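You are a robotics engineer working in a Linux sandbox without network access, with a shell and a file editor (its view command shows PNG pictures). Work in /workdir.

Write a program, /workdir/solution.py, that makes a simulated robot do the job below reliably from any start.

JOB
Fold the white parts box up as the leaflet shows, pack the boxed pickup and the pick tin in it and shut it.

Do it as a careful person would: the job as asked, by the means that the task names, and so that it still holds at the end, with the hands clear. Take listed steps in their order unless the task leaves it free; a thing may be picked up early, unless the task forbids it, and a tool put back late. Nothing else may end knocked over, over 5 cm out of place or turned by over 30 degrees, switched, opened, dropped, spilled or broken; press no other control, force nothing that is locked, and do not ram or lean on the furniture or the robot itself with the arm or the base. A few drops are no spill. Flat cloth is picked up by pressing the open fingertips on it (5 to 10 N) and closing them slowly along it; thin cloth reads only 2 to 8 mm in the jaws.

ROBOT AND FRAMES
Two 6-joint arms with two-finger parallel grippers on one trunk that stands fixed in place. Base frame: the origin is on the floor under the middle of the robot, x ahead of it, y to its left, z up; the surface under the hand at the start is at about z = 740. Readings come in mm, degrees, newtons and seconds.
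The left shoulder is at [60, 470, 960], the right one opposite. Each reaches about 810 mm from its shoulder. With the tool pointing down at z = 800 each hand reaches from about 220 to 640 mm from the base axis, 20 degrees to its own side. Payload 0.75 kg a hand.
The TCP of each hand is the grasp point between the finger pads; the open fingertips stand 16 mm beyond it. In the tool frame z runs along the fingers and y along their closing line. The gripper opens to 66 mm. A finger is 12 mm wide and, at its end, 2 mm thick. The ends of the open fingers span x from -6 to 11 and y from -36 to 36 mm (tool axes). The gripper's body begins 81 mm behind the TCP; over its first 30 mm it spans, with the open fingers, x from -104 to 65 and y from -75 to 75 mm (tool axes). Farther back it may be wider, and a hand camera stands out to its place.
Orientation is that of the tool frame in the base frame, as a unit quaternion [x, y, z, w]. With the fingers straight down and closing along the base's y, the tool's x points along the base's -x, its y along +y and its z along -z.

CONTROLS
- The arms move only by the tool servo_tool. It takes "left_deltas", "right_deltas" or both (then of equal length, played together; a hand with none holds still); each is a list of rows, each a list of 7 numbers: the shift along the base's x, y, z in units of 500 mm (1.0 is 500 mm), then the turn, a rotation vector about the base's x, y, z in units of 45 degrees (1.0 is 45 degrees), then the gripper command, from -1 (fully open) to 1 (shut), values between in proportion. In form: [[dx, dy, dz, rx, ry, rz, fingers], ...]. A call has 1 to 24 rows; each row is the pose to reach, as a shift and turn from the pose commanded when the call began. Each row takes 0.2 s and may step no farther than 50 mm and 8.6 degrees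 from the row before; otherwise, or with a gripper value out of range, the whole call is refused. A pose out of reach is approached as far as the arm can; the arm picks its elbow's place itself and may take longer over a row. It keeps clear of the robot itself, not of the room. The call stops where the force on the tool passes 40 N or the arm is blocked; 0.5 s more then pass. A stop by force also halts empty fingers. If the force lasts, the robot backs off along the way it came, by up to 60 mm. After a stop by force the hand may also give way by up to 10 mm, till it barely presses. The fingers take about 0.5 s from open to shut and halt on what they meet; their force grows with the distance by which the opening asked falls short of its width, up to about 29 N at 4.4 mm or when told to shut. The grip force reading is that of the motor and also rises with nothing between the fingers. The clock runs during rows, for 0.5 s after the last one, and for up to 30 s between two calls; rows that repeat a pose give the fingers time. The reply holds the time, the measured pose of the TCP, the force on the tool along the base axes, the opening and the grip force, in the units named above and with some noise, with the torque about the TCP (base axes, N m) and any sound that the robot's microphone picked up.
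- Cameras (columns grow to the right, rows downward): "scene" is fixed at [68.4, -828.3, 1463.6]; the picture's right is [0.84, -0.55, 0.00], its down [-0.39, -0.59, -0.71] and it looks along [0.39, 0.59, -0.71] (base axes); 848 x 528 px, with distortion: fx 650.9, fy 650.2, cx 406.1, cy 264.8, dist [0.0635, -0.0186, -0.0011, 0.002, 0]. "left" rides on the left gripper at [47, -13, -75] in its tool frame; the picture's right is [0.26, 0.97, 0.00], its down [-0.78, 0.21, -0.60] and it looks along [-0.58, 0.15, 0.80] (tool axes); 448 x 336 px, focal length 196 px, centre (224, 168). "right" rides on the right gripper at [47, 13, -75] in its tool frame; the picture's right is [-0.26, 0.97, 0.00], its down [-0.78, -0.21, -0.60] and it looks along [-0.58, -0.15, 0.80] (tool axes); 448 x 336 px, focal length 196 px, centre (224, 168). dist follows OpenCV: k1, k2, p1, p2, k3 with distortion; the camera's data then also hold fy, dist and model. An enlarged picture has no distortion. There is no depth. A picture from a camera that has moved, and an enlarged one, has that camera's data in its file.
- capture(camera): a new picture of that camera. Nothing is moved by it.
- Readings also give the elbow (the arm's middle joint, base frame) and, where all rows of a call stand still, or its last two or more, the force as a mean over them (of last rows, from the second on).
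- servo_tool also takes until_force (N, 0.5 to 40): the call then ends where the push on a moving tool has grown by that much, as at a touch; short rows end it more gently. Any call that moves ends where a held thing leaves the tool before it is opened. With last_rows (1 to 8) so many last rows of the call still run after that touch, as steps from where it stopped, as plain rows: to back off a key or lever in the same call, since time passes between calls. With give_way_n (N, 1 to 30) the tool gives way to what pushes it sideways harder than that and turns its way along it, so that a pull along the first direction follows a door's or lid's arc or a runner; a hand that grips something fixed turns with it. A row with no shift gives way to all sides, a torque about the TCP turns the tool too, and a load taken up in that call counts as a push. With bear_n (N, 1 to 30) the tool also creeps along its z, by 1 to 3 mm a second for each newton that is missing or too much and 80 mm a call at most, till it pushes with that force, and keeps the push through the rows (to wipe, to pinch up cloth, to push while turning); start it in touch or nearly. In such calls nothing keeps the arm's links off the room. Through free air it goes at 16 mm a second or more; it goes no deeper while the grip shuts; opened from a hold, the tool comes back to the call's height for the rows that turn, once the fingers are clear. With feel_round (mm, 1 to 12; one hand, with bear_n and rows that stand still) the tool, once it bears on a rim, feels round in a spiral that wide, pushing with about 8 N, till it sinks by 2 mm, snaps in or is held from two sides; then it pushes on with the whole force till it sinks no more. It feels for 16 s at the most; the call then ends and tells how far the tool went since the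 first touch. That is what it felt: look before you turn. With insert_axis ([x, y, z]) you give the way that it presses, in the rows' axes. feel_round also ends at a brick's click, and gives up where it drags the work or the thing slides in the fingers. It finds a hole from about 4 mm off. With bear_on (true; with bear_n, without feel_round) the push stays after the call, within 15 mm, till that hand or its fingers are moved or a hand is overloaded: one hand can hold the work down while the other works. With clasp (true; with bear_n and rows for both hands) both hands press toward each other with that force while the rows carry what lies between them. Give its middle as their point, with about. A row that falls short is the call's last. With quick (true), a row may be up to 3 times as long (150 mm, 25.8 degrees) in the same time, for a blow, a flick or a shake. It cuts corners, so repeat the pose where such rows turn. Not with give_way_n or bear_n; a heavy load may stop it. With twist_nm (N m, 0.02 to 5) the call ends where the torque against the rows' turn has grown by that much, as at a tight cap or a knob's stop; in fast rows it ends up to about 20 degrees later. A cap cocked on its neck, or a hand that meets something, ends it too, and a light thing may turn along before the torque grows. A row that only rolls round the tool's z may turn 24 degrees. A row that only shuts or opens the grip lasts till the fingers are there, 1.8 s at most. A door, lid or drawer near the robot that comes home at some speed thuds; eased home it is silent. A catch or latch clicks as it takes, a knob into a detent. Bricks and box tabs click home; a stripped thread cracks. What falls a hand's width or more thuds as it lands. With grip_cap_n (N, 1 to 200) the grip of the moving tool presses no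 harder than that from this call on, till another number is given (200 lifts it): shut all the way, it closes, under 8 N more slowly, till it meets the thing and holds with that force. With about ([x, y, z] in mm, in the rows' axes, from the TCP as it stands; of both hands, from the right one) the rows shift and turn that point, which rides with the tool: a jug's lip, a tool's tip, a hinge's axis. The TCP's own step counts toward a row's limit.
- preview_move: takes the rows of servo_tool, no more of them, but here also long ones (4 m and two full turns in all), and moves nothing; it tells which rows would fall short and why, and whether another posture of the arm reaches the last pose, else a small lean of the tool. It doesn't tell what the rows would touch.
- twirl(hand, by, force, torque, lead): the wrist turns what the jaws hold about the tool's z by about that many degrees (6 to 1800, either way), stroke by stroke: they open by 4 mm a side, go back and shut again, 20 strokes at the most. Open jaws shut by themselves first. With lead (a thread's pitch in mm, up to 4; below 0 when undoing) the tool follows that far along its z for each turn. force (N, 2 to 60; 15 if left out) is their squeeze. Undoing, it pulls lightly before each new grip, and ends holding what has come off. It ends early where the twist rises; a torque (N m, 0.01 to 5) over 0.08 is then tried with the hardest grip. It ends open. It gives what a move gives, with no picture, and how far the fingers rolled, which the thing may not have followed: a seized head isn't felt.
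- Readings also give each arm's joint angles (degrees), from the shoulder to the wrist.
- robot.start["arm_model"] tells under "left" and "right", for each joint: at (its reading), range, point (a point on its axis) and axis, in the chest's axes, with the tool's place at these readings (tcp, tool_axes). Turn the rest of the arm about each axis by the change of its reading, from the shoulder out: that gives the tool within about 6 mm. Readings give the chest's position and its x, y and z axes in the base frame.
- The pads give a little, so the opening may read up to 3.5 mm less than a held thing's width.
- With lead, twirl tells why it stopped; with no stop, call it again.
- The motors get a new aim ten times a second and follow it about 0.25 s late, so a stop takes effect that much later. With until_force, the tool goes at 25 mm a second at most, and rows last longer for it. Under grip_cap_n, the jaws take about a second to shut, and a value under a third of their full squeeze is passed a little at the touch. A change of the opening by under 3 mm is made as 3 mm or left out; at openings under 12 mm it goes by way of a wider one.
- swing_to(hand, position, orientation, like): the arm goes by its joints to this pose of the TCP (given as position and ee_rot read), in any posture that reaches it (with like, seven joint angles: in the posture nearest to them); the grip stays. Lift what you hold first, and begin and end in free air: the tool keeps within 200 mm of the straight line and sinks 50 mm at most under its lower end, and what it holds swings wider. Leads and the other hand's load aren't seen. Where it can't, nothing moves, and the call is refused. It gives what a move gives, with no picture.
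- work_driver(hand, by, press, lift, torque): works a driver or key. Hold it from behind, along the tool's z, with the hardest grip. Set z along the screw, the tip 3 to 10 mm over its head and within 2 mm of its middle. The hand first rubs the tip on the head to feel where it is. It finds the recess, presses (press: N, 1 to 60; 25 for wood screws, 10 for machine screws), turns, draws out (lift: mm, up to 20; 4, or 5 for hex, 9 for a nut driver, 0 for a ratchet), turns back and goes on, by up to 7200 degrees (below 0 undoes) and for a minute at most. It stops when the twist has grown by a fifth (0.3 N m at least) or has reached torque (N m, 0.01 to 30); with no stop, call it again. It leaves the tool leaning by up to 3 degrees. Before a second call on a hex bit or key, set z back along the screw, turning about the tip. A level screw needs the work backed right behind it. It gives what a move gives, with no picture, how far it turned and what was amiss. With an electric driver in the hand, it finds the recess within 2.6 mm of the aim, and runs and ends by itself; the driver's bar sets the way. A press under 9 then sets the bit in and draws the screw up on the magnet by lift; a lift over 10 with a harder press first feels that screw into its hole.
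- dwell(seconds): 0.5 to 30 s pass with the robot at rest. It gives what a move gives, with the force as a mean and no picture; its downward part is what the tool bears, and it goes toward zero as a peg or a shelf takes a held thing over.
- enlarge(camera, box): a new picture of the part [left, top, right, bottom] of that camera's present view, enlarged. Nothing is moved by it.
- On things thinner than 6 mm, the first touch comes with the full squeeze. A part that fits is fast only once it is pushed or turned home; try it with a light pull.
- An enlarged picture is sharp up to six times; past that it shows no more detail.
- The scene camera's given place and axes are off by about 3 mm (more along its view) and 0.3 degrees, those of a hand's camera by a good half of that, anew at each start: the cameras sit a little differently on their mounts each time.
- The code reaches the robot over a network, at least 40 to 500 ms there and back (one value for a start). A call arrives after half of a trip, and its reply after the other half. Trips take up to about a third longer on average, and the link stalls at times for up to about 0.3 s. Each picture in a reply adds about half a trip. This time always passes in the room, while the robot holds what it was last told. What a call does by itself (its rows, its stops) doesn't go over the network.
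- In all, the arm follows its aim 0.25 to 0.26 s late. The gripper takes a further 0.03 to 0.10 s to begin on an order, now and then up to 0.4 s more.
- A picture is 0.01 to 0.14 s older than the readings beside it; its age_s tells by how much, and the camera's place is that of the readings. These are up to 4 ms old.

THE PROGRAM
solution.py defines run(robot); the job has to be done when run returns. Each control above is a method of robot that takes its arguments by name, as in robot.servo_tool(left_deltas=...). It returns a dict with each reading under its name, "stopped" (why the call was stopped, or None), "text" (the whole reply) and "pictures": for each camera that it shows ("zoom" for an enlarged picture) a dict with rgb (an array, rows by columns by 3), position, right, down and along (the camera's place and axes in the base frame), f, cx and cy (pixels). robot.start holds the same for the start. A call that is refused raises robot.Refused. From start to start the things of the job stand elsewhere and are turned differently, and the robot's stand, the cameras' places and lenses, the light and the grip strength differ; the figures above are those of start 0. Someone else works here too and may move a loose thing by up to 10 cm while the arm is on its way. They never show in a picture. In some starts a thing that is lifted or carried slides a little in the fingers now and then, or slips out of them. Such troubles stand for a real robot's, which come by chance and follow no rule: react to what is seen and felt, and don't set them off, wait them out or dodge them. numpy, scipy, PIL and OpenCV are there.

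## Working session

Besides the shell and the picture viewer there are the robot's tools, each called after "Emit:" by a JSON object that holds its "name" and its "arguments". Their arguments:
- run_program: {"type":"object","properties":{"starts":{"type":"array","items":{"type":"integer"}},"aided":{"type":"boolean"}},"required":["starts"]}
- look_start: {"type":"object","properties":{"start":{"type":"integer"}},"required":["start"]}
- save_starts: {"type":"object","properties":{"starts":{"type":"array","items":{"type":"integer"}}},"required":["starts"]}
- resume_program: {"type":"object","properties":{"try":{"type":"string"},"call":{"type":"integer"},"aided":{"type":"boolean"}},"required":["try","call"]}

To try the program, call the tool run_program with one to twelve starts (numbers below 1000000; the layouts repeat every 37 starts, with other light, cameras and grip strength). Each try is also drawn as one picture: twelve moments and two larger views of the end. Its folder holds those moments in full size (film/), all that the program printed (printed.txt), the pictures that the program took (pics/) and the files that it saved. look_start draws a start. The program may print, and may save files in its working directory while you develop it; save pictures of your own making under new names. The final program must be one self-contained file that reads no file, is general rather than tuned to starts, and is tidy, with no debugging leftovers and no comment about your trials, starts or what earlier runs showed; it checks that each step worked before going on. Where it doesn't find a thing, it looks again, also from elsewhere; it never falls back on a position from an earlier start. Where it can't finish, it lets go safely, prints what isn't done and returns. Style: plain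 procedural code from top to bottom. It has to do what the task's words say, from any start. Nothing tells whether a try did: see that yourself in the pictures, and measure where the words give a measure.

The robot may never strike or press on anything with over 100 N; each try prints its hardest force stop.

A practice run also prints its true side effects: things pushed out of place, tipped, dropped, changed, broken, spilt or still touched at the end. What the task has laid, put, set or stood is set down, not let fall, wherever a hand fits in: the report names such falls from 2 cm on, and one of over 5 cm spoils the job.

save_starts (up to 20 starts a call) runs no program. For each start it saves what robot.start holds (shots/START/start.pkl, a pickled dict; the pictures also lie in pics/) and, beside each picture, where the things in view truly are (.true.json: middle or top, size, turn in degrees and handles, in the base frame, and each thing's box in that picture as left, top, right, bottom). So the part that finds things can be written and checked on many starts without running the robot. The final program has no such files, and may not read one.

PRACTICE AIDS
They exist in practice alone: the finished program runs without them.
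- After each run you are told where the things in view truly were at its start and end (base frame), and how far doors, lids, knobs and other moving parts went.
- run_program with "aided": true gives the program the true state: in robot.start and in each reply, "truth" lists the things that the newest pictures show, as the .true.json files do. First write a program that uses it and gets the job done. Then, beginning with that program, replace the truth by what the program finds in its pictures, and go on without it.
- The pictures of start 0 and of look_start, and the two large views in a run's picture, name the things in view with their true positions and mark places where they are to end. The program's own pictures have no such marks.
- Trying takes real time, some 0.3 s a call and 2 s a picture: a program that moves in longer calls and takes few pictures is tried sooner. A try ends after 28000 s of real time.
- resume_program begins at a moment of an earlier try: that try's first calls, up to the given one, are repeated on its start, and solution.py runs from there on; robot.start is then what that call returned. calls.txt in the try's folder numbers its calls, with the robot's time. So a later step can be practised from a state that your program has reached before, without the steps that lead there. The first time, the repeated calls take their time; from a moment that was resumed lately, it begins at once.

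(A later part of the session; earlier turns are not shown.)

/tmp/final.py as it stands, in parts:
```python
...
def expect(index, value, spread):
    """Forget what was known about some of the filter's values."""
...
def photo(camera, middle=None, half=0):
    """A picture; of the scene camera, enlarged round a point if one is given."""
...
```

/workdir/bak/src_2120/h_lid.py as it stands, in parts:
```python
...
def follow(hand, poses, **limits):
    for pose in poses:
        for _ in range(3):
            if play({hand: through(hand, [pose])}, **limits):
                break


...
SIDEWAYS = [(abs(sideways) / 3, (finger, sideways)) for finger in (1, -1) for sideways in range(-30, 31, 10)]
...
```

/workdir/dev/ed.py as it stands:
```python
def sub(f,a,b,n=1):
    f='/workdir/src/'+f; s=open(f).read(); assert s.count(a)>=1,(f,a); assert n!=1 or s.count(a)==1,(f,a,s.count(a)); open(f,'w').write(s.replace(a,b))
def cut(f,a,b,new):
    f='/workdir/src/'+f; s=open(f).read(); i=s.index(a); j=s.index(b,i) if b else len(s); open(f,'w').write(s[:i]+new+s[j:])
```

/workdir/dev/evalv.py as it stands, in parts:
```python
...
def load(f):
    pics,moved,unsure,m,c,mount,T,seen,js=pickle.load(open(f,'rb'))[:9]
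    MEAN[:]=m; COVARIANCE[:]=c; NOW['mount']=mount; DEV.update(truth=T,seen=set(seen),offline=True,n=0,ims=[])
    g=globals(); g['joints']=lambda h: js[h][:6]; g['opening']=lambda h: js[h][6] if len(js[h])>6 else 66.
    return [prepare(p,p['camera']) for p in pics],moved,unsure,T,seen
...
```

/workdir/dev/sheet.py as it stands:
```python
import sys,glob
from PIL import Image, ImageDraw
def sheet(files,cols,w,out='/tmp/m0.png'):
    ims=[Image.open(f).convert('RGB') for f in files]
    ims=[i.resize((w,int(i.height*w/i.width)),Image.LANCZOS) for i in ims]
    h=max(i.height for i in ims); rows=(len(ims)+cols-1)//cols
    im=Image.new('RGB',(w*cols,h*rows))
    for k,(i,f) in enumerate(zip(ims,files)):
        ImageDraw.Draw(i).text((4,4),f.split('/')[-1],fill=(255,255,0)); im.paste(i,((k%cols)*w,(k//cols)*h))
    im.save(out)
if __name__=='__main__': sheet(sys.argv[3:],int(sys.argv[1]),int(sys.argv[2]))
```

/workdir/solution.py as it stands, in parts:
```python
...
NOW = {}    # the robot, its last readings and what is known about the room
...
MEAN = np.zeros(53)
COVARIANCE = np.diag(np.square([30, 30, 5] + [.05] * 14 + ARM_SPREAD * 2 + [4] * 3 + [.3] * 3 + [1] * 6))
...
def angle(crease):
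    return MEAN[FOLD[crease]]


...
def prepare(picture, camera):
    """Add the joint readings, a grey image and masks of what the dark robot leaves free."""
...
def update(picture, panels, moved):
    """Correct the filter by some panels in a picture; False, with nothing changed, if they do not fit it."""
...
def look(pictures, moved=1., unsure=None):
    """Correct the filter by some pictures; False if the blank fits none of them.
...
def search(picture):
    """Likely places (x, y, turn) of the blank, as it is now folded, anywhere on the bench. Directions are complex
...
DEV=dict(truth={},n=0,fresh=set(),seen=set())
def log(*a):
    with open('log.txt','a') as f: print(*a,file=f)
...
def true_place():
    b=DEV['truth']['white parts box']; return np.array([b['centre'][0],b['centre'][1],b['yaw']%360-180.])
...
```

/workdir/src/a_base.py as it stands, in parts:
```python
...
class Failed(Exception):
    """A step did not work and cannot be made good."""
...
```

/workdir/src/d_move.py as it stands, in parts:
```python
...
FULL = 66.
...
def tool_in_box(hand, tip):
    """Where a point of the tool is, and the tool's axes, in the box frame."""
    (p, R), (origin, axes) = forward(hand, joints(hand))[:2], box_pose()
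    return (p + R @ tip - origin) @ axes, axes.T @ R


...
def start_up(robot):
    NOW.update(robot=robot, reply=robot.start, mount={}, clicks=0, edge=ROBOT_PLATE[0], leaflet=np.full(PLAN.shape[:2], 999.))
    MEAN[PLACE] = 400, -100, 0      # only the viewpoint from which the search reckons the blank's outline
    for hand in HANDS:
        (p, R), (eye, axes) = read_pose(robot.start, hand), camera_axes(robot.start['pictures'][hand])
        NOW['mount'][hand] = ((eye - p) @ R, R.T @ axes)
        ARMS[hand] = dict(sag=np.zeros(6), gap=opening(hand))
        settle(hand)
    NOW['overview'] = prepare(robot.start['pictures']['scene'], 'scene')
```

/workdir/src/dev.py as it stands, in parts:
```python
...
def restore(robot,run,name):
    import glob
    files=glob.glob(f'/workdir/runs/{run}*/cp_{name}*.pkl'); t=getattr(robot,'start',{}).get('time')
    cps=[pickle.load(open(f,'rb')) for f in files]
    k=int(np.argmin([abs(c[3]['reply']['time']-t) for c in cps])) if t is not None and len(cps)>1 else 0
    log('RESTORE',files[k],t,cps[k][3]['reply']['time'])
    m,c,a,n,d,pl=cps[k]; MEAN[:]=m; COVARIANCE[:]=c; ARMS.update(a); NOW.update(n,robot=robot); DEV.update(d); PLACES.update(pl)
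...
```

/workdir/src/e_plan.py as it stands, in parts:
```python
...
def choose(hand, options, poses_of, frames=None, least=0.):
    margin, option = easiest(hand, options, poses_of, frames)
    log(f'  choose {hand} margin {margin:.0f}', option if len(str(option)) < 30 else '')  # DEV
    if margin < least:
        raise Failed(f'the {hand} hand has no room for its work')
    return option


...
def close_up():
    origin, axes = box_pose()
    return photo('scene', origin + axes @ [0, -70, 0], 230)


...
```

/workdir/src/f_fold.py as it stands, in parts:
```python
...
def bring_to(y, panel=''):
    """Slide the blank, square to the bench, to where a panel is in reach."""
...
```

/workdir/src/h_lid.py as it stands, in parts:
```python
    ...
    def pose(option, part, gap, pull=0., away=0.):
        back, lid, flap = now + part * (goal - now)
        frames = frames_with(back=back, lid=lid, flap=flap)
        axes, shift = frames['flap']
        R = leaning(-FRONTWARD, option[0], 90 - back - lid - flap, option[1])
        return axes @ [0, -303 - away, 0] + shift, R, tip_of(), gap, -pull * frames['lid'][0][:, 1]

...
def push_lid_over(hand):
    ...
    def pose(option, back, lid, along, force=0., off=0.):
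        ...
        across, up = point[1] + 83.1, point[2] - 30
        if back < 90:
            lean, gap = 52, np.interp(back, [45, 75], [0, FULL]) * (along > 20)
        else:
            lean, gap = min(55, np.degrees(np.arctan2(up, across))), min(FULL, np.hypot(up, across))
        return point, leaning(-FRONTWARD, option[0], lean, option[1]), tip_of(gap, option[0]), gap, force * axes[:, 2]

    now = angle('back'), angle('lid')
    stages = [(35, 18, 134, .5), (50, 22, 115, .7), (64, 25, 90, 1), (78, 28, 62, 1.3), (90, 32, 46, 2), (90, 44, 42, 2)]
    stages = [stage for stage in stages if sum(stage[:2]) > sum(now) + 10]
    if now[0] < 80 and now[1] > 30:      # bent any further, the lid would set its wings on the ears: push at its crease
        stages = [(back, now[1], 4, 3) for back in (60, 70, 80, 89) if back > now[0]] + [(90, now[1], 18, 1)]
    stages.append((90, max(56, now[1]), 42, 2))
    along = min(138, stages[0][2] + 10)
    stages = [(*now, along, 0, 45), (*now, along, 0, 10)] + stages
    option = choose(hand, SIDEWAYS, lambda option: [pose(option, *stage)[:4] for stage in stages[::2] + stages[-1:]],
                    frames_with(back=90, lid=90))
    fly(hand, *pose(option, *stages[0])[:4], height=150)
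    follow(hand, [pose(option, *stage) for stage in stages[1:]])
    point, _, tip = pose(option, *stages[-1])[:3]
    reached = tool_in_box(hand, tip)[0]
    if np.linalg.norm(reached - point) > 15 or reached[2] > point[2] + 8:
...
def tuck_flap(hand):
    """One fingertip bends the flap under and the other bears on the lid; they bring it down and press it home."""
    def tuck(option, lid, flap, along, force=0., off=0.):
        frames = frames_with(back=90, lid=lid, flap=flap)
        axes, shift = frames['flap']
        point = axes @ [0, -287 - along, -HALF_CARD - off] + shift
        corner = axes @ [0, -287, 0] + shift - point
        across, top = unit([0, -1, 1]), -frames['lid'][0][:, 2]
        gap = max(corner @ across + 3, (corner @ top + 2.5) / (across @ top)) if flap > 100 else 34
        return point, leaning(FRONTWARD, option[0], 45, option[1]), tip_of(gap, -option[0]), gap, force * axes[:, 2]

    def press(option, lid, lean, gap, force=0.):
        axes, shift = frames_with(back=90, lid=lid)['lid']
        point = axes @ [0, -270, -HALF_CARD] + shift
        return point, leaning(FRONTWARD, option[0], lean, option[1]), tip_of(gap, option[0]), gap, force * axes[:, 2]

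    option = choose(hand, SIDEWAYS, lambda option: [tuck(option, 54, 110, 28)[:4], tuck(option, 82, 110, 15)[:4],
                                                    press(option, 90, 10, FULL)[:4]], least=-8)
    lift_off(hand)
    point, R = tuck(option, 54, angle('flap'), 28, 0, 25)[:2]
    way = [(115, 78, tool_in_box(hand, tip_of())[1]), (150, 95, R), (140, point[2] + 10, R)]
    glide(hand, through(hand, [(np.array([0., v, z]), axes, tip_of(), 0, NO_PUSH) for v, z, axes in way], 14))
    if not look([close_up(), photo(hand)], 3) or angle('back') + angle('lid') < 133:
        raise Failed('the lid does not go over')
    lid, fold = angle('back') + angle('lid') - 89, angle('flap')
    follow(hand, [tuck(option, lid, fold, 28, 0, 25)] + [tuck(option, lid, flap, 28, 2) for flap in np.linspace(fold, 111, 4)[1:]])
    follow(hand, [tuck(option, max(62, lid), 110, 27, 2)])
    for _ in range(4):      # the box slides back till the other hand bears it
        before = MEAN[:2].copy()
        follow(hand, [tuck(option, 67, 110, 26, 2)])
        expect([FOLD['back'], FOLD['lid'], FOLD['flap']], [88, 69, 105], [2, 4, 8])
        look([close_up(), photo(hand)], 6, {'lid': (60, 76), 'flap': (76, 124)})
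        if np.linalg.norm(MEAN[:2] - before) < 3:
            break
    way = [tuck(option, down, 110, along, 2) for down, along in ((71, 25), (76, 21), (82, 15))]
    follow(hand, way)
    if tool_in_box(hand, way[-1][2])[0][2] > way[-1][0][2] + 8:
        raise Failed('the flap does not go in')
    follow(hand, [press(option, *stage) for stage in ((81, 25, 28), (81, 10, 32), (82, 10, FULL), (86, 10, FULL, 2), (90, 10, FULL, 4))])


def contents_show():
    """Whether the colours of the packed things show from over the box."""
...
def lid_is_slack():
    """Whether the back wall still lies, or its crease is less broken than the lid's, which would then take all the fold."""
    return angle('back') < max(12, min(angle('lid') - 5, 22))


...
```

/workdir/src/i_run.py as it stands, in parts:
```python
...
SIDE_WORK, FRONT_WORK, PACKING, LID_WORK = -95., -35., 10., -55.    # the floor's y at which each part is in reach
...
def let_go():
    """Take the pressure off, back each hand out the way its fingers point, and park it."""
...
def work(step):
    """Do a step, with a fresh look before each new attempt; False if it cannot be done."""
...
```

```bash
cd /workdir; awk '/STEP shut/{f=1} f' runs/065_start129/log.txt | cut -c1-230; cat dev/final.py; cat dev/mk.sh
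```

```text
STEP shut 0
  slide [392.3   7.1   1.9] [392. -55.   0.] {'right': 25}
  look133 r94/131  box=[391.4   6.5   2.1] off=[-1.6  2.5  0.1]
  slid r #704 tip=[  -6.3 -219.5    4.8] miss=[ 0.6 -1.3  0.6] F=[1 0 2] w=0.0/6.6 | box=396,-43,2 t0
  look134 s446/493  box=[395.6 -40.3   1.9] off=[-0.4  2.7 -0.1]
  choose left margin 24 
  look135 l134/149  box=[395.1 -39.3   2. ] off=[-0.9  3.7  0. ]
  hold l #712 tip=[-37.7 -11.9  27.6] miss=[-1.3  0.6 -0.1] F=[ 0 -3 12] w=0.0/6.0 | 
  choose right margin 22 (1, 10)
  look136 r170/188  box=[394.7 -38.4   2.1] off=[-1.3  3.6  0.1]
    . r #716 tip=[  -1.8 -303.4   22.3] miss=[-1.8 -0.9 -1.8] F=[-2 -1  3] w=36.4/0.1 | 
    . r #717 tip=[  -1.1 -296.2   13. ] miss=[-1.1 -0.3 -1.1] F=[-1  1  0] w=28.3/0.1 | 
    . r #718 tip=[  -1.9 -294.4   12.2] miss=[-1.9  1.5 -1.9] F=[-5  1  3] w=2.1/14.6 | P=55
  look137 s154/162 r78/84 s292/305 r156/176 B=26~1(27) L=0~1(-0) P=54~1(54) box=[395.4 -40.6   1.9] off=[ 0.4  3.4 -0.1]
  choose left margin 24 
  look138 l280/320  box=[395.  -40.8   1.8] off=[ 0.   3.2 -0.2]
    . l #733 tip=[ 0.4 79.4 54.8] miss=[0.4 1.9 0.3] F=[ 1  0 17] w=66.0/0.0 | B=27
CHECKPOINT raised call 733
  choose right margin 23 (1, 0)
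    . r #736 tip=[   1.8 -263.3   84.5] miss=[ 1.8 -0.4 -0.3] F=[ 2 -1 -2] w=0.0/15.7 | 
    . r #737 tip=[  -1.1 -204.9  140.6] miss=[-1.1  1.4  2.9] F=[ 1 -1 -3] w=0.0/15.9 | B=48 L=3
    . r #738 tip=[  -0.9 -151.5  155.5] miss=[-0.9  0.8  4.9] F=[-2 -2  1] w=11.2/0.1 | B=63 L=5
    . r #739 tip=[  -2.5 -106.   141.9] miss=[-2.5  1.6  3.4] F=[-3 -2  1] w=41.6/0.0 | B=77 L=7
    . r #740 tip=[ -2.3 -74.8 115.5] miss=[-2.3  2.1  2.7] F=[-2 -3  2] w=65.8/0.1 | B=91
    . r #741 tip=[  1.3 -58.1  96.6] miss=[1.3 0.4 2.9] F=[-2 -4  3] w=66.0/0.1 | L=30
    . r #742 tip=[  0.7 -51.5  89.1] miss=[0.7 2.  4. ] F=[-2 -3  4] w=63.2/0.8 | L=42
    . r #743 tip=[  1.3 -47.8  80.1] miss=[ 1.3 -0.2  1.4] F=[-2 -5  4] w=61.1/2.3 | L=54
  choose left margin 9 (-1, 10)
  look139 s231/245 l51/54  box=[394.8 -38.6   2. ] off=[-0.2  2.4 -0. ]
    . l #749 tip=[ -1.1  79.  155.8] miss=[-1.1 -0.6 -0.4] F=[-5  4  1] w=34.3/0.1 | box=395,-41,2 t0
    . l #750 tip=[ -2.5  66.9 122.9] miss=[-2.5 -0.1 -1.7] F=[-5  5  2] w=34.3/0.0 | P=77
    . l #751 tip=[ -1.6  58.6 117.9] miss=[-1.6 -2.  -0.2] F=[-4  6  2] w=34.3/0.3 | P=97
    . l #752 tip=[  2.4  52.6 114.6] miss=[2.4 0.3 0.6] F=[-2  7  2] w=29.6/0.3 | L=55 P=110
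    . l #753 tip=[  1.1  55.7 101.8] miss=[ 1.1 -3.1  2.6] F=[1 1 4] w=29.6/0.8 | B=88 L=62
    . l #754 tip=[ 1.2 59.2 90.7] miss=[ 1.2 -2.9  2.9] F=[1 3 2] w=29.9/1.9 | L=68
  look140 s131/145 l19/21 s205/232 l35/38 L=69~1(68) P=108~1(109) box=[395.3 -38.1   1.7] off=[0.3 2.9 0.7]
    . l #757 tip=[ 0.3 61.4 80.6] miss=[ 0.3 -2.8  1.9] F=[0 2 2] w=29.9/1.9 | B=86 L=73 P=107
    . l #758 tip=[ 0.5 63.8 70.7] miss=[ 0.5 -2.4  0.8] F=[1 1 2] w=24.4/3.1 | Ebf=90 Ebn=91 L=79 P=110
   STOP stopped in row 2 (left hand): the held thing left the tool; the commanded pose is now the measured one
   STOP stopped in row 2 (left hand): the held thing left the tool; the commanded pose is now the measured one
    . l #761 tip=[-0.  67.  62.3] miss=[0. 0. 0.] F=[-1  3 -1] w=20.8/1.1 | L=84 P=92 box=395,-44,1 t0
    . l #762 tip=[-2.3 51.8 73.3] miss=[-2.3 -0.6 -3.3] F=[-4  5  1] w=28.1/0.3 | 
    . l #763 tip=[ 0.9 54.9 72.6] miss=[ 0.9  2.4 -4. ] F=[-4  6  0] w=30.9/0.0 | L=86
    . l #764 tip=[-2.2 52.4 71.5] miss=[-2.2 -0.4 -2.8] F=[ 5 -6  0] w=65.8/0.4 | 
    . l #765 tip=[-0.9 56.2 58.7] miss=[-0.9  2.3 -6.1] F=[-2  1  2] w=66.0/0.5 | L=91 P=88
    . l #766 tip=[-0.8 57.9 49.3] miss=[-0.8  3.5 -6.1] F=[0 1 4] w=66.0/0.3 | L=95 P=85
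  contents [0, 7]
CHECKPOINT shut call 776
import glob,re,ast,sys
text=''
for f in sorted(glob.glob('/workdir/src/[a-i]_*.py')):
    lines=[l for l in open(f).read().split('\n') if not l.rstrip().endswith('# DEV')]
    text+='\n'.join(lines).strip('\n')+'\n\n\n'
text=text.rstrip('\n')+'\n'
ast.parse(text); open(sys.argv[1] if len(sys.argv)>1 else '/workdir/solution.py','w').write(text); print(len(text.split('\n')),'lines')
cd /workdir
cat src/[a-s]_*.py src/dev.py ${1:-src/t_exp.py} > solution.py
python3 -c "import ast;ast.parse(open('solution.py').read())"
```

```bash
cd /workdir; cat dev/replay.py; ls dev; python3 dev/replay.py 065_start123 163,164 draw
```

```text
# usage: replay.py RUN first last [draw]
import sys,os,glob,time
src=open('/workdir/solution.py').read(); exec(src)
def log(*a): print(*a)
run_dir=glob.glob(f'/workdir/runs/{sys.argv[1]}*')[0]
nums=[int(a) for a in sys.argv[2].split(',')] if ',' in sys.argv[2] else range(int(sys.argv[2]),int(sys.argv[3])+1)
ims=[]
for n in nums:
    f=f'{run_dir}/p{n:03d}.pkl'
    if not os.path.exists(f): continue
    pics,moved,unsure,m,c,mount,T,seen,js=pickle.load(open(f,'rb'))
    MEAN[:]=m; COVARIANCE[:]=c; NOW['mount']=mount; DEV.update(truth=T,seen=set(seen),offline=True,n=n,ims=[])
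    joints=lambda h: js[h][:6]; opening=lambda h: js[h][6] if len(js[h])>6 else 66.
    pics=[prepare(p,p['camera']) for p in pics]
    t=time.time(); look(pics,moved,unsure)
    if 'draw' in sys.argv: ims+=[overlay(*e) for e in DEV['ims'][-len(pics):]]
for i,im in enumerate(ims): Image.fromarray(im).save(f'/tmp/o{i}.png')
if ims: os.system(f"cd /workdir; python3 dev/sheet.py {min(2,len(ims))} {800 if len(ims)>1 else 1000} "+' '.join(f'/tmp/o{i}.png' for i in range(len(ims))))
dry.py
dry2.py
ed.py
evali.py
evall.py
evalv.py
evalw.py
fake.py
final.py
item_view.py
kin.py
last.sh
lg.sh
map.py
mk.sh
replay.py
roll.py
room_test.py
sheet.py
true_pose.npy
util.py
vis.py
why.py
xlib.py
  look163 s132/190 l10/49 T=87~2(94) I=92~2(85) L=55~1(51) box=[399.3 -35.3   2.9] off=[ 5.3 -9.3 -2.1] BAD
  look164 s51/77 l0/22 s77/183 l16/48 T=87~2(94) I=92~2(85) L=68~5(76) P=90~5(70) Ebn=94~1(89) box=[397.  -33.6  -0.2] off=[-8.   2.4  0.8] BAD
```

View /tmp/m0.png

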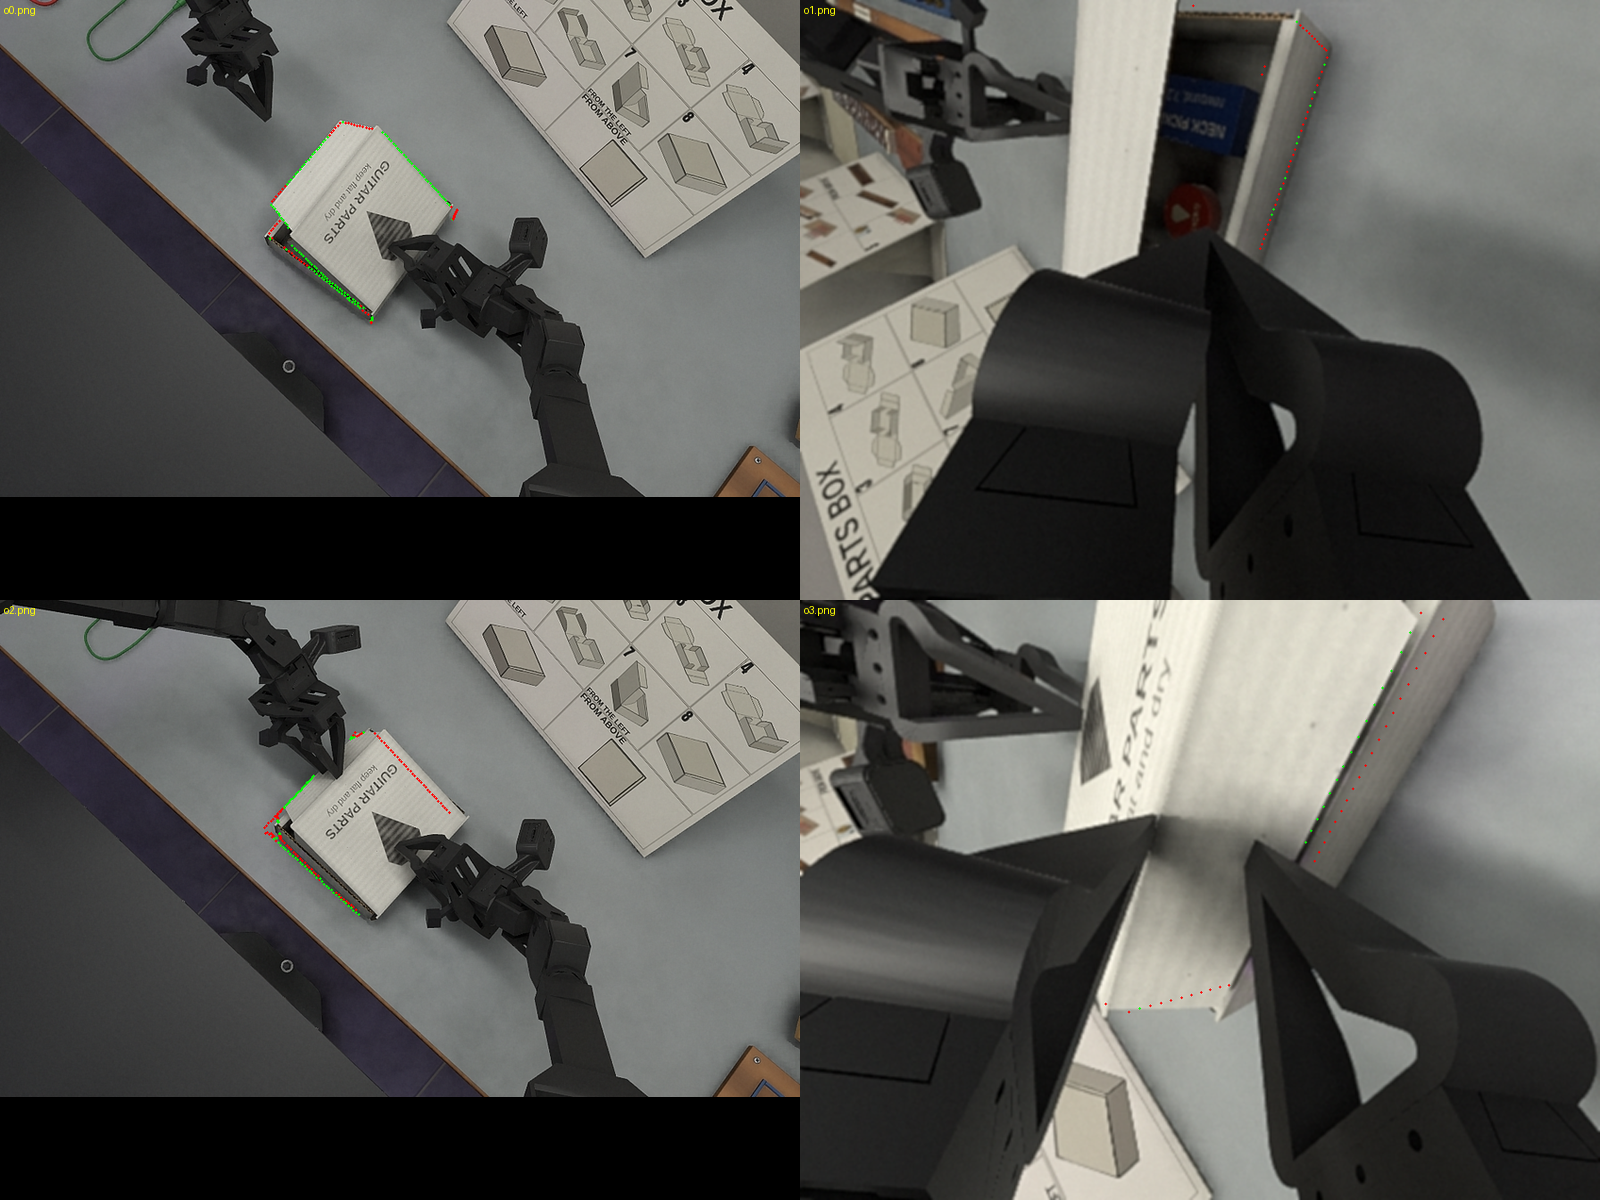

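```bash
cd /workdir; cat > dev/evalt.py <<'E'
# look before the tuck, replayed with other settings
import sys,os,glob,time,re
exec(open('/workdir/solution.py').read())
from multiprocessing import Pool
def one(job):
    global joints,opening
    run_dir,n=job; out=[]
    for name,(moved,unsure,order) in VAR.items():
        pics,_,_,m,c,mount,T,seen,js=pickle.load(open(f'{run_dir}/p{n:03d}.pkl','rb'))
        MEAN[:]=m; COVARIANCE[:]=c; NOW['mount']=mount; DEV.update(truth=T,seen=set(seen),offline=True,n=n,ims=[])
        globals().update(joints=lambda h: js[h][:6], opening=lambda h: js[h][6], log=lambda *a: None)
        pics=[prepare(p,p['camera']) for p in pics][::order]
        L=angle('lid'); ok=look(pics,moved,{k:(angle(k)-w,angle(k)+w) for k,w in unsure.items()})
        out.append(f"{name}: {'' if ok else 'NOFIT '}{' '.join(DEV['fits'][-2:]):18s} off={MEAN[:3]-true_place()} dB={angle('back')-T['back']['now']:.0f} dL={angle('lid')-T['lid']['now']:.0f} dP={angle('flap')-T['flap']['now']:.0f}")
    return run_dir[-12:]+' | '+' | '.join(out)
VAR=dict(a=(3,{},1),b=(6,{},1),c=(6,{'lid':8},1))
jobs=[]
for d in sorted(glob.glob('/workdir/runs/06[25]_start*')):
    t=open(d+'/log.txt').read().split('CHECKPOINT raised')
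    if len(t)>1:
        m=re.search(r'choose left[^\n]*\n(?:[^\n]*\n){0,3}?  look(\d+)',t[1])
        if m: jobs.append((d,int(m.group(1))))
with Pool(4) as p:
    for r in p.map(one,jobs): print(r)
E
sh dev/mk.sh; nproc; time python3 dev/evalt.py
```

```text
2
062_start111 | a: s232/261 l52/55    off=[-2.6 -0.   0. ] dB=-0 dL=0 dP=1 | b: s231/261 l52/55    off=[-2.7 -0.   0. ] dB=-0 dL=0 dP=1 | c: s230/261 l52/55    off=[-2.6  0.   0.1] dB=-0 dL=-0 dP=1
/062_start42 | a: s214/220 l55/73    off=[-1.8  6.   0.5] dB=-1 dL=-1 dP=0 | b: s215/220 l55/73    off=[-1.8  5.9  0.5] dB=-1 dL=-1 dP=0 | c: s194/201 l55/64    off=[-1.7  6.   0.5] dB=-1 dL=-0 dP=0
/062_start45 | a: s175/202 l46/48    off=[2.8 2.9 0.5] dB=1 dL=-2 dP=0 | b: s172/202 l46/48    off=[2.7 2.8 0.5] dB=1 dL=-2 dP=0 | c: s184/203 l45/47    off=[3.  4.  0.6] dB=-0 dL=0 dP=0
/062_start47 | a: s220/231 l68/68    off=[3.  3.8 0.5] dB=-0 dL=0 dP=0 | b: s220/231 l68/68    off=[3.  3.8 0.5] dB=-0 dL=0 dP=0 | c: s218/231 l68/68    off=[3.  4.3 0.5] dB=-1 dL=1 dP=-0
/062_start50 | a: s161/168 l38/57    off=[-4.2  2.   0.2] dB=0 dL=-1 dP=1 | b: s196/205 l36/58    off=[-4.3  2.3  0.2] dB=0 dL=-1 dP=1 | c: s196/205 l35/57    off=[-4.3  2.2  0.2] dB=0 dL=-1 dP=1
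/062_start55 | a: s196/221 l69/75    off=[-0.2  2.5 -0.2] dB=0 dL=-1 dP=0 | b: s196/221 l69/76    off=[-0.2  2.5 -0.2] dB=0 dL=-1 dP=0 | c: s193/224 l72/75    off=[-0.   2.5 -0.2] dB=-0 dL=0 dP=0
/062_start56 | a: s191/214 l54/59    off=[0.8 3.7 0.7] dB=1 dL=-1 dP=0 | b: s189/214 l53/59    off=[0.7 3.7 0.7] dB=1 dL=-1 dP=-0 | c: s152/214 l49/58    off=[1.3 5.9 1.1] dB=1 dL=-1 dP=-0
/062_start75 | a: s164/201 l35/54    off=[-8.5 -1.5  0.1] dB=-1 dL=1 dP=-0 | b: s164/201 l36/54    off=[-8.6 -1.5  0.1] dB=-1 dL=1 dP=-0 | c: s165/201 l33/54    off=[-8.5 -1.5  0.1] dB=-2 dL=2 dP=-0
/062_start83 | a: s237/280 l67/77    off=[8.4 2.3 0.7] dB=-1 dL=1 dP=-0 | b: s237/280 l66/77    off=[8.4 2.4 0.7] dB=-1 dL=1 dP=-0 | c: s234/280 l66/77    off=[8.4 2.5 0.7] dB=-1 dL=1 dP=-0
/062_start86 | a: s148/153 l66/76    off=[ 2.9 -3.6 -0.2] dB=-1 dL=0 dP=-2 | b: s148/153 l66/76    off=[ 2.9 -3.5 -0.2] dB=-1 dL=0 dP=-2 | c: s151/156 l67/78    off=[ 3.1 -3.2 -0. ] dB=-1 dL=1 dP=-2
/062_start91 | a: s158/173 l62/67    off=[ 0.4  0.4 -0. ] dB=1 dL=-2 dP=4 | b: s158/173 l62/67    off=[ 0.4  0.5 -0. ] dB=1 dL=-2 dP=4 | c: s157/173 l61/69    off=[0.5 1.1 0.2] dB=1 dL=-2 dP=5
065_start113 | a: s263/304 l51/63    off=[ 3.1  3.4 -0.1] dB=-2 dL=1 dP=-0 | b: s263/304 l51/63    off=[ 3.1  3.5 -0.1] dB=-2 dL=1 dP=-0 | c: s258/301 l50/63    off=[ 3.2  3.5 -0.1] dB=-1 dL=1 dP=0
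065_start114 | a: s134/147 l35/50    off=[ 3.5  3.8 -0.2] dB=1 dL=-1 dP=4 | b: s134/147 l36/50    off=[ 3.5  3.9 -0.2] dB=0 dL=-1 dP=4 | c: s102/147 l67/128   off=[ 7.9  2.1 -1.4] dB=0 dL=11 dP=4
065_start115 | a: s216/259 l60/64    off=[-2.7 -0.3 -0.1] dB=-0 dL=0 dP=0 | b: s217/259 l60/64    off=[-2.7 -0.3 -0.1] dB=-0 dL=0 dP=0 | c: s217/259 l59/63    off=[-2.7 -0.3 -0.1] dB=-1 dL=0 dP=0
065_start117 | a: s137/151 l60/68    off=[ 0.8 -3.7 -0.6] dB=-0 dL=-0 dP=0 | b: s139/151 l60/68    off=[ 0.8 -3.5 -0.5] dB=-0 dL=-1 dP=0 | c: s140/151 l60/69    off=[ 0.9 -3.5 -0.5] dB=-0 dL=-1 dP=0
065_start118 | a: s188/205 l15/53    off=[-1.7  2.1  0.8] dB=1 dL=-2 dP=0 | b: s187/205 l15/54    off=[-1.7  2.   0.8] dB=1 dL=-2 dP=0 | c: s188/200 l14/50    off=[-1.3  1.9  0.8] dB=-0 dL=-0 dP=0
065_start120 | a: s222/232 l53/55    off=[ 9.1  2.1 -0.3] dB=-1 dL=1 dP=1 | b: s222/231 l53/55    off=[ 9.1  2.2 -0.3] dB=-1 dL=1 dP=1 | c: s224/230 l54/55    off=[ 8.9  2.2 -0.3] dB=0 dL=-1 dP=1
065_start122 | a: s193/204 l42/51    off=[-0.2  2.   1. ] dB=-0 dL=-0 dP=0 | b: s182/192 l41/52    off=[-0.3  2.3  1. ] dB=-0 dL=-0 dP=0 | c: s181/192 l41/52    off=[-0.1  2.4  1.1] dB=-0 dL=-0 dP=0
065_start123 | a: s132/190 l10/49    off=[ 5.3 -9.3 -2.1] dB=0 dL=5 dP=-2 | b: s136/167 l58/62    off=[ 4.2 -5.  -1. ] dB=-2 dL=3 dP=-1 | c: s167/177 l59/84    off=[ 3.7 -4.6 -0.1] dB=-1 dL=-1 dP=-1
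065_start125 | a: s172/183 l52/67    off=[-1.  -3.1 -0.9] dB=-1 dL=1 dP=1 | b: s171/183 l53/67    off=[-1.  -3.  -0.9] dB=-1 dL=1 dP=1 | c: s169/182 l52/67    off=[-1.  -3.1 -0.9] dB=-0 dL=0 dP=1
065_start126 | a: s211/248 l30/54    off=[ 1.3 -0.8 -0.5] dB=-1 dL=1 dP=0 | b: s213/248 l29/54    off=[ 1.3 -0.7 -0.5] dB=-1 dL=1 dP=0 | c: s213/248 l31/54    off=[ 1.3 -0.7 -0.5] dB=-1 dL=1 dP=0
065_start127 | a: s216/264 l38/58    off=[5.1 4.1 0.1] dB=-1 dL=2 dP=1 | b: s216/264 l38/58    off=[5.1 4.2 0.1] dB=-1 dL=2 dP=1 | c: s215/264 l39/56    off=[5.1 4.3 0.2] dB=-1 dL=1 dP=1
065_start129 | a: s231/245 l51/54    off=[-0.2  2.4 -0. ] dB=-1 dL=1 dP=1 | b: s230/245 l51/54    off=[-0.3  2.4 -0. ] dB=-1 dL=1 dP=1 | c: s233/246 l50/54    off=[-0.1  2.4  0. ] dB=-0 dL=0 dP=1
real	0m20.178s
user	0m39.657s
sys	0m0.152s
```

```bash
cd /workdir; for d in runs/06[0-9]_start*; do echo -n "$d "; grep -B1 -E "^  contents" $d/log.txt | grep "\. l" | tail -1 | cut -c1-150; done; ls runs/065_start123/*contents*; ls runs/06[25]*/*contents* | wc -l
```

```text
runs/060_start74     . l #904 tip=[-7.3 56.4 49.4] miss=[-7.3  2.  -6. ] F=[-1  0  3] w=65.8/0.3 | L=95 P=85
runs/061_start74     . l #884 tip=[-3.9 57.4 49.2] miss=[-3.9  3.  -6.2] F=[-3  4  9] w=65.5/0.0 | L=95 P=85
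runs/062_start111     . l #776 tip=[-0.1 58.  49.5] miss=[-0.1  3.6 -5.9] F=[1 0 3] w=66.0/0.0 | L=95 P=85
runs/062_start42     . l #832 tip=[ 4.6 64.2 48.4] miss=[ 4.6  9.8 -7. ] F=[-1  1  8] w=65.8/0.0 | L=95 P=85
runs/062_start45     . l #868 tip=[-4.3 57.  48.9] miss=[-4.3  2.6 -6.5] F=[-1  2  9] w=65.7/0.0 | L=95 P=85
runs/062_start47     . l #818 tip=[-2.2 55.9 50.3] miss=[-2.2  1.5 -5.1] F=[ 1 -1  3] w=66.0/0.1 | L=94 P=86
runs/062_start50     . l #794 tip=[-4.9 58.6 49.2] miss=[-4.9  4.2 -6.2] F=[-2  1  7] w=65.9/0.0 | L=95 P=85
runs/062_start55     . l #880 tip=[-4.2 58.3 49.9] miss=[-4.2  3.9 -5.5] F=[-2  4 10] w=66.0/0.0 | L=95 P=85
runs/062_start56     . l #844 tip=[ 3.  61.6 49.7] miss=[ 3.   7.2 -5.7] F=[-1  1  8] w=66.0/0.0 | L=95 P=85
runs/062_start75     . l #934 tip=[-1.9 57.9 50. ] miss=[-1.9  3.5 -5.4] F=[0 1 9] w=65.5/0.1 | L=95 P=85
runs/062_start83     . l #865 tip=[ 3.1 59.6 49.3] miss=[ 3.1  5.2 -6.1] F=[-2  0  4] w=66.0/0.1 | L=95 P=85
runs/062_start86     . l #774 tip=[-1.3 56.8 50.4] miss=[-1.3  2.4 -5. ] F=[-3  1  3] w=66.0/0.1 | L=94 P=86
runs/062_start88 runs/062_start91     . l #895 tip=[ 1.1 56.7 49.7] miss=[ 1.1  2.3 -5.7] F=[ 0 -1  4] w=65.3/0.2 | L=95 P=85
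runs/063_start88 runs/064_start88     . l #759 tip=[-0.9 59.7 50. ] miss=[-0.9  5.3 -5.4] F=[ 0 -2  6] w=65.9/0.1 | B=88 L=94 P=85
runs/065_start113     . l #904 tip=[ 0.9 64.3 49.4] miss=[ 0.9  9.9 -6. ] F=[-5  6 10] w=65.3/0.2 | L=95 P=85
runs/065_start114     . l #856 tip=[-0.2 61.1 48.9] miss=[-0.2  6.7 -6.5] F=[-1  0  7] w=65.8/0.5 | Ebf=91 Ebn=92 B=90 L=93
runs/065_start115     . l #992 tip=[-2.2 56.9 50.2] miss=[-2.2  2.5 -5.2] F=[-1 -1  2] w=65.9/0.0 | L=94 P=85 box=400,-34,2 t0
runs/065_start117     . l #780 tip=[ 4.7 60.2 50.1] miss=[ 4.7  5.8 -5.3] F=[-1  0  7] w=65.9/0.0 | L=95 P=85
runs/065_start118     . l #769 tip=[-1.6 57.1 50.4] miss=[-1.6  2.7 -5. ] F=[1 0 2] w=66.0/0.1 | L=95 P=85
runs/065_start120     . l #869 tip=[ 2.8 62.2 49.3] miss=[ 2.8  7.8 -6.1] F=[-1  2  6] w=65.8/0.0 | L=95 P=85
runs/065_start122     . l #736 tip=[ 0.1 59.9 49.7] miss=[ 0.1  5.5 -5.7] F=[-1  2  7] w=65.8/0.0 | L=95 P=85
runs/065_start123     . l #915 tip=[-1.6 51.8 57.9] miss=[-1.6 -2.6  2.5] F=[ 1 -2  9] w=65.9/0.6 | L=90 P=-2
runs/065_start125     . l #858 tip=[ 0.2 60.6 48.8] miss=[ 0.2  6.2 -6.6] F=[-4  4  8] w=66.0/0.4 | L=95 P=85
runs/065_start126     . l #880 tip=[-3.  58.9 48.9] miss=[-3.   4.5 -6.5] F=[-3  2  9] w=65.2/0.1 | L=95 P=85
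runs/065_start127     . l #923 tip=[-0.4 57.4 51.2] miss=[-0.4  3.  -4.2] F=[-1 -1  2] w=65.8/0.3 | L=94 P=85
runs/065_start129     . l #766 tip=[-0.8 57.9 49.3] miss=[-0.8  3.5 -6.1] F=[0 1 4] w=66.0/0.3 | L=95 P=85
runs/065_start123/s165_contents.png
26
```

```bash
cd /workdir; cp -r src bak/src_0720; python3 - <<'E'
exec(open('/workdir/dev/ed.py').read())
sub('h_lid.py',"stages = [(35, 18, 134, .5),","stages = [(35, 18, 124, .5),")
sub('h_lid.py',"along = min(138, stages[0][2] + 10)","along = min(128, stages[0][2] + 10)")
sub('h_lid.py',"""    def tuck(option, lid, flap, along, force=0., off=0.):""","""    def tuck(option, lid, flap, along, force=0., off=0., wide=False):""")
sub('h_lid.py',"""gap = max(corner @ across + 3, (corner @ top + 2.5) / (across @ top)) if flap > 100 else 34""","""gap = 46 if wide else max(corner @ across + 3, (corner @ top + 2.5) / (across @ top))""")
sub('h_lid.py',"""    point, R = tuck(option, 54, angle('flap'), 28, 0, 25)[:2]""","""    point, R = tuck(option, 54, angle('flap'), 28, 0, 25, True)[:2]""")
sub('h_lid.py',"""if not look([close_up(), photo(hand)], 3) or""","""if not look([close_up(), photo(hand)], 6) or""")
sub('h_lid.py',"""    follow(hand, [tuck(option, lid, fold, 28, 0, 25)] + [tuck(option, lid, flap, 28, 2) for flap in np.linspace(fold, 111, 4)[1:]])
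    follow(hand, [tuck(option, max(62, lid), 110, 27, 2)])
""","""    follow(hand, [tuck(option, lid, fold, 28, 0, 25, True)])
    follow(hand, [tuck(option, lid, flap, 28, 2, 0, True) for flap in np.linspace(fold, 111, 4)[1:]])
    follow(hand, [tuck(option, lid, 111, 28, 2), tuck(option, max(62, lid), 110, 27, 2)])
""")
sub('h_lid.py',"""        follow(hand, [tuck(option, 67, 110, 26, 2)])
        expect(""","""        reach(tuck(option, 67, 110, 26, 2))
        expect(""")
sub('h_lid.py',"""    way = [tuck(option, down, 110, along, 2) for down, along in ((71, 25), (76, 21), (82, 15))]
    follow(hand, way)
    if tool_in_box(hand, way[-1][2])[0][2] > way[-1][0][2] + 8:
        raise Failed('the flap does not go in')
    follow(hand, [press(option, *stage) for stage in ((81, 25, 28), (81, 10, 32), (82, 10, FULL), (86, 10, FULL, 2), (90, 10, FULL, 4))])
""","""    for lid, along in ((71, 25), (76, 21), (82, 15)):
        reach(tuck(option, lid, 110, along, 2))
    way = [press(option, *stage) for stage in ((81, 25, 28), (81, 10, 32), (82, 10, FULL), (86, 10, FULL, 2), (90, 10, FULL, 4))]
    follow(hand, way)
    NOW['tucked'] = tool_in_box(hand, way[-1][2])[0][2] < 54      # only with its flap inside does the lid sink between the walls
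""")
sub('h_lid.py',"""    option = choose(hand, SIDEWAYS, lambda option: [tuck(option, 54, 110, 28)[:4]""","""    def reach(pose):
        follow(hand, [pose])
        if np.linalg.norm(tool_in_box(hand, pose[2])[0] - pose[0]) > 10:
            raise Failed('the flap does not go in')

    option = choose(hand, SIDEWAYS, lambda option: [tuck(option, 54, 110, 28)[:4]""")
E
grep -n "def shut" -A24 src/h_lid.py; for d in runs/06[0-9]_start*; do echo -n "${d:5} "; awk '/CHECKPOINT raised/{f=1} f' $d/log.txt | grep "\. l" | python3 -c "
import sys,re,numpy as np
print(' '.join('%4.1f'%np.linalg.norm([float(v) for v in re.search(r'miss=\[(.*?)\]',l).group(1).split()]) for l in sys.stdin))"; done
```

```text
140:def shut():
141-    if angle('back') + angle('lid') < 12:
142-        bring_to(LID_WORK)
143-    elif not contents_show():
144-        return
145-    if lid_is_slack():
146-        hold_contents('left')
147-        for _ in range(3):
148-            if lid_is_slack():
149-                raise_lid('right')
150-        lift_off('left')
151-    if lid_is_slack():
152-        raise Failed('the lid does not come up')
153-    hold_front_wall('left')
154-    checkpoint('raised')  # DEV
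155-    push_lid_over('right')
156-    tuck_flap('left')
157-    expect([FOLD['back'], FOLD['lid'], FOLD['flap']], [88, 93, 87], 1.5)
158-    let_go()
159-    if contents_show():
160-        raise Failed('the lid does not stay shut')
161-
060_start74 
061_start74  3.4  3.7  4.3  2.7  3.5  4.7  2.8  4.2  0.0  3.8  4.0  4.3  9.7  7.9
062_start111  1.8  3.9  2.8  3.6  1.2  1.5  1.9  2.5  2.5  3.2  2.7  2.2  5.3  6.9
062_start42  1.2  3.7  3.1  1.1  5.7  5.5  5.6  5.0  0.0  7.8 10.6  8.6 13.9 12.9
062_start45  1.5  3.3  2.4  2.4  0.5  1.9  2.4  2.6  0.0  5.4  6.5  6.6 10.1  8.2
062_start47  0.9  1.9  1.7  1.7  3.4  2.8  1.8  2.0  2.7  2.1  2.7  2.3  4.9  5.8
062_start50  2.7  4.0  2.3  4.4  3.2  4.0  2.8  3.4  0.0  2.3  3.3  4.7  8.2  8.9
062_start55  1.5  2.5  1.9  5.0  1.6  3.3  2.9  3.3  0.0  5.9  6.1  7.2  9.2  7.9
062_start56  1.7  2.4  2.2  5.0  3.9  4.0  4.0  3.1  0.0  7.5  9.4  7.1 10.6  9.7
062_start75  2.4  2.2  1.5  3.5  2.7  3.4  2.5  2.3  0.0  5.2  5.2  4.7  7.3  6.7
062_start83  1.4  1.0  2.0  3.2  4.4  4.1  4.4  0.0  0.0  2.0  5.1  4.2  7.6  8.6
062_start86  2.2  3.2  2.9  1.5  1.9  2.9  2.1  1.3  3.4  1.2  1.7  1.6  2.0  5.7
062_start88 
062_start91  2.6  1.4  1.2  4.8  3.0  4.8  3.3  3.9  0.0  3.4  2.5  2.1  4.2  6.2
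063_start88 
064_start88  1.5  2.8  2.2  2.5  1.7  1.9  2.5  2.1  0.0  3.3  3.9  3.0  6.8  7.6
065_start113  2.9  5.7  4.2  1.9  3.6  4.1  3.8  4.9  0.0  6.6  9.4  7.3 12.5 11.6
065_start114  1.5  2.3  1.7  3.5  2.9  2.5  2.5  3.3  0.0  6.0  7.0  4.6  8.8  9.3
065_start115  0.9  2.5  0.8  3.8  1.4  1.1  1.7  1.8  1.6  1.5  1.4  1.9  4.0  6.2
065_start117  0.8  2.5  2.6  2.6  5.7  6.0  5.2  6.0  0.0  5.7  9.4  5.7  8.5  9.2
065_start118  1.9  1.9  1.4  4.1  2.6  3.2  3.4  2.9  4.1  0.4  1.8  2.1  5.8  5.9
065_start120  1.9  2.5  2.2  3.0  3.3  2.9  2.7  3.0  0.0  5.9  6.4  6.9 10.9 10.3
065_start122  0.5  1.4  1.5  3.0  3.5  2.9  3.1  2.6  0.0  3.8  5.1  5.4  8.5  7.9
065_start123  2.3  1.9  5.6 12.5 13.8 14.3 14.0 12.7  9.8  2.7  2.8  2.4  1.7  3.9
065_start125  1.6  1.6  2.1  4.1  4.5  4.1  4.1  4.4  0.0  4.4  6.3  4.5  8.6  9.1
065_start126  1.2  1.7  0.5  2.2  2.5  2.3  2.6  2.2  0.0  2.8  4.6  4.6 11.2  8.5
065_start127  0.3  2.1  1.3  4.0  0.9  0.8  2.3  1.6  3.3  1.4  2.2  2.1  2.8  5.2
065_start129  1.3  3.0  2.6  2.5  4.2  4.3  3.4  2.6  0.0  4.1  4.8  3.6  6.6  7.1
```

```bash
cd /workdir; python3 - <<'E'
exec(open('/workdir/dev/ed.py').read())
cut('h_lid.py',"def shut():","    if lid_is_slack():\n        hold_contents","""def close_lid():
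""")
t=open('src/h_lid.py').read()
i=t.index("    let_go()\n    if contents_show():\n        raise Failed('the lid does not stay shut')")
t=t[:i]+"""    let_go()


def shut():
    if angle('back') + angle('lid') < 12:
        bring_to(LID_WORK)
        close_lid()
    elif contents_show():
        close_lid()
    if contents_show():
        raise Failed('the lid does not stay shut')
    if not NOW['tucked']:
        raise Failed('the lid is down, but its flap is not tucked in')
"""
open('src/h_lid.py','w').write(t)
sub('d_move.py',"clicks=0, edge","clicks=0, tucked=False, edge")
E
sed -n 135,175p src/h_lid.py; grep -n "NOW.update" src/d_move.py
cat > src/t_exp.py <<'E'
def run(robot):
    restore(robot,'065_start123','pack'); NOW['tucked']=False; DEV.update(most=1,fails=0); work(shut)
E
sh dev/mk.sh
```

```text
def lid_is_slack():
    """Whether the back wall still lies, or its crease is less broken than the lid's, which would then take all the fold."""
    return angle('back') < max(12, min(angle('lid') - 5, 22))


def close_lid():
    if lid_is_slack():
        hold_contents('left')
        for _ in range(3):
            if lid_is_slack():
                raise_lid('right')
        lift_off('left')
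    if lid_is_slack():
        raise Failed('the lid does not come up')
    hold_front_wall('left')
    checkpoint('raised')  # DEV
    push_lid_over('right')
    tuck_flap('left')
    expect([FOLD['back'], FOLD['lid'], FOLD['flap']], [88, 93, 87], 1.5)
    let_go()


def shut():
    if angle('back') + angle('lid') < 12:
        bring_to(LID_WORK)
        close_lid()
    elif contents_show():
        close_lid()
    if contents_show():
        raise Failed('the lid does not stay shut')
    if not NOW['tucked']:
        raise Failed('the lid is down, but its flap is not tucked in')
181:    NOW.update(robot=robot, reply=robot.start, mount={}, clicks=0, tucked=False, edge=ROBOT_PLATE[0], leaflet=np.full(PLAN.shape[:2], 999.))
```

Emit:
{"name": "resume_program", "arguments": {"try": "runs/065_start123", "call": 846, "aided": true}}

```text
start 123: the program ran to its end; ended at 1885 s after 79 calls; force stops 1, the hardest at 40 N; side effects: none; picture: runs/066_start123/film.png
truly, at the start (base frame, mm): white parts box middle [425.0, -79.0, 741.0], turned -175.0 degrees; boxed pickup middle [501.0, 188.0, 750.0], turned -14.0 degrees; white parts box inside top [425.0, -81.0, 743.0], turned -175.0 degrees; pick tin middle [392.0, 169.0, 749.0], turned -171.0 degrees; white parts box right side middle [313.0, -88.0, 741.0], turned to -0.0 degrees (shut 90.0, open 0.0); white parts box right back ear middle [321.0, -194.0, 741.0], turned to 0.0 degrees (shut 90.0, open 0.0); white parts box right front ear middle [304.0, 20.0, 741.0], turned to -0.0 degrees (shut 90.0, open 0.0); white parts box back wall middle [433.0, -186.0, 741.0], turned to -0.0 degrees (shut 90.0, open 0.0); white parts box front wall middle [416.0, 28.0, 741.0], turned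 to -0.0 degrees (shut 90.0, open 0.0); white parts box wall top middle [414.0, 57.0, 741.0], turned to -0.0 degrees (shut 90.0, open 0.0); white parts box inner wall middle [412.0, 85.0, 741.0], turned to -0.0 degrees (shut 90.0, open 0.0); white parts box left side middle [536.0, -70.0, 741.0], turned to 0.0 degrees (shut 90.0, open 0.0); white parts box right lid wing middle [340.0, -299.0, 741.0], turned to 0.0 degrees (shut 90.0, open 0.0); white parts box lid middle [441.0, -287.0, 741.0], turned to 0.0 degrees (shut 90.0, open 0.0); white parts box left back ear middle [545.0, -176.0, 741.0], turned to 0.0 degrees (shut 90.0, open 0.0); white parts box left front ear middle [528.0, 37.0, 741.0], turned to -0.0 degrees (shut 90.0, open 0.0)
truly, at the end (base frame, mm): white parts box middle [390.0, -33.0, 741.0], turned -179.0 degrees; white parts box inside top [390.0, -35.0, 743.0], turned -179.0 degrees; bush nut middle [341.0, -555.0, 753.0], turned -90.0 degrees; green power lead middle [390.0, 421.0, 743.0]; bush nut middle [341.0, -597.0, 753.0], turned -90.0 degrees; bush nut middle [341.0, -639.0, 753.0], turned -90.0 degrees; red jack plug middle [473.0, 527.0, 747.0], turned -90.0 degrees; green power plug middle [483.0, 452.0, 745.0], turned -90.0 degrees; peg board middle [324.0, -660.0, 749.0], turned -90.0 degrees; green power plug middle [483.0, 388.0, 745.0], turned -90.0 degrees; white parts box back wall middle [392.0, -116.0, 767.0], turned to 87.7 degrees (shut 90.0, open 0.0); machine head middle [326.0, -833.0, 759.0], turned 90.0 degrees
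truly, parts that move: white parts box right side turns from 90 (shut) to 0 (open) degrees: -0 at the start, -0 to 159.8 on the way, 91.1 at the end; white parts box right back ear turns from 90 (shut) to 0 (open) degrees: 0 at the start, -65.4 to 172 on the way, 93.8 at the end; white parts box right front ear turns from 90 (shut) to 0 (open) degrees: -0 at the start, -65.2 to 172 on the way, 89.6 at the end; white parts box back wall turns from 90 (shut) to 0 (open) degrees: -0 at the start, -0.3 to 90.6 on the way, 87.7 at the end; white parts box front wall turns from 90 (shut) to 0 (open) degrees: -0 at the start, -0.2 to 89.9 on the way, 89.5 at the end; white parts box wall top turns from 90 (shut) to 0 (open) degrees: -0 at the start, -0.6 to 97.7 on the way, 94.6 at the end; white parts box inner wall turns from 90 (shut) to 0 (open) degrees: -0 at the start, -0.1 to 108.9 on the way, 84.5 at the end; white parts box left side turns from 90 (shut) to 0 (open) degrees: 0 at the start, 0 to 159.3 on the way, 90.9 at the end
```

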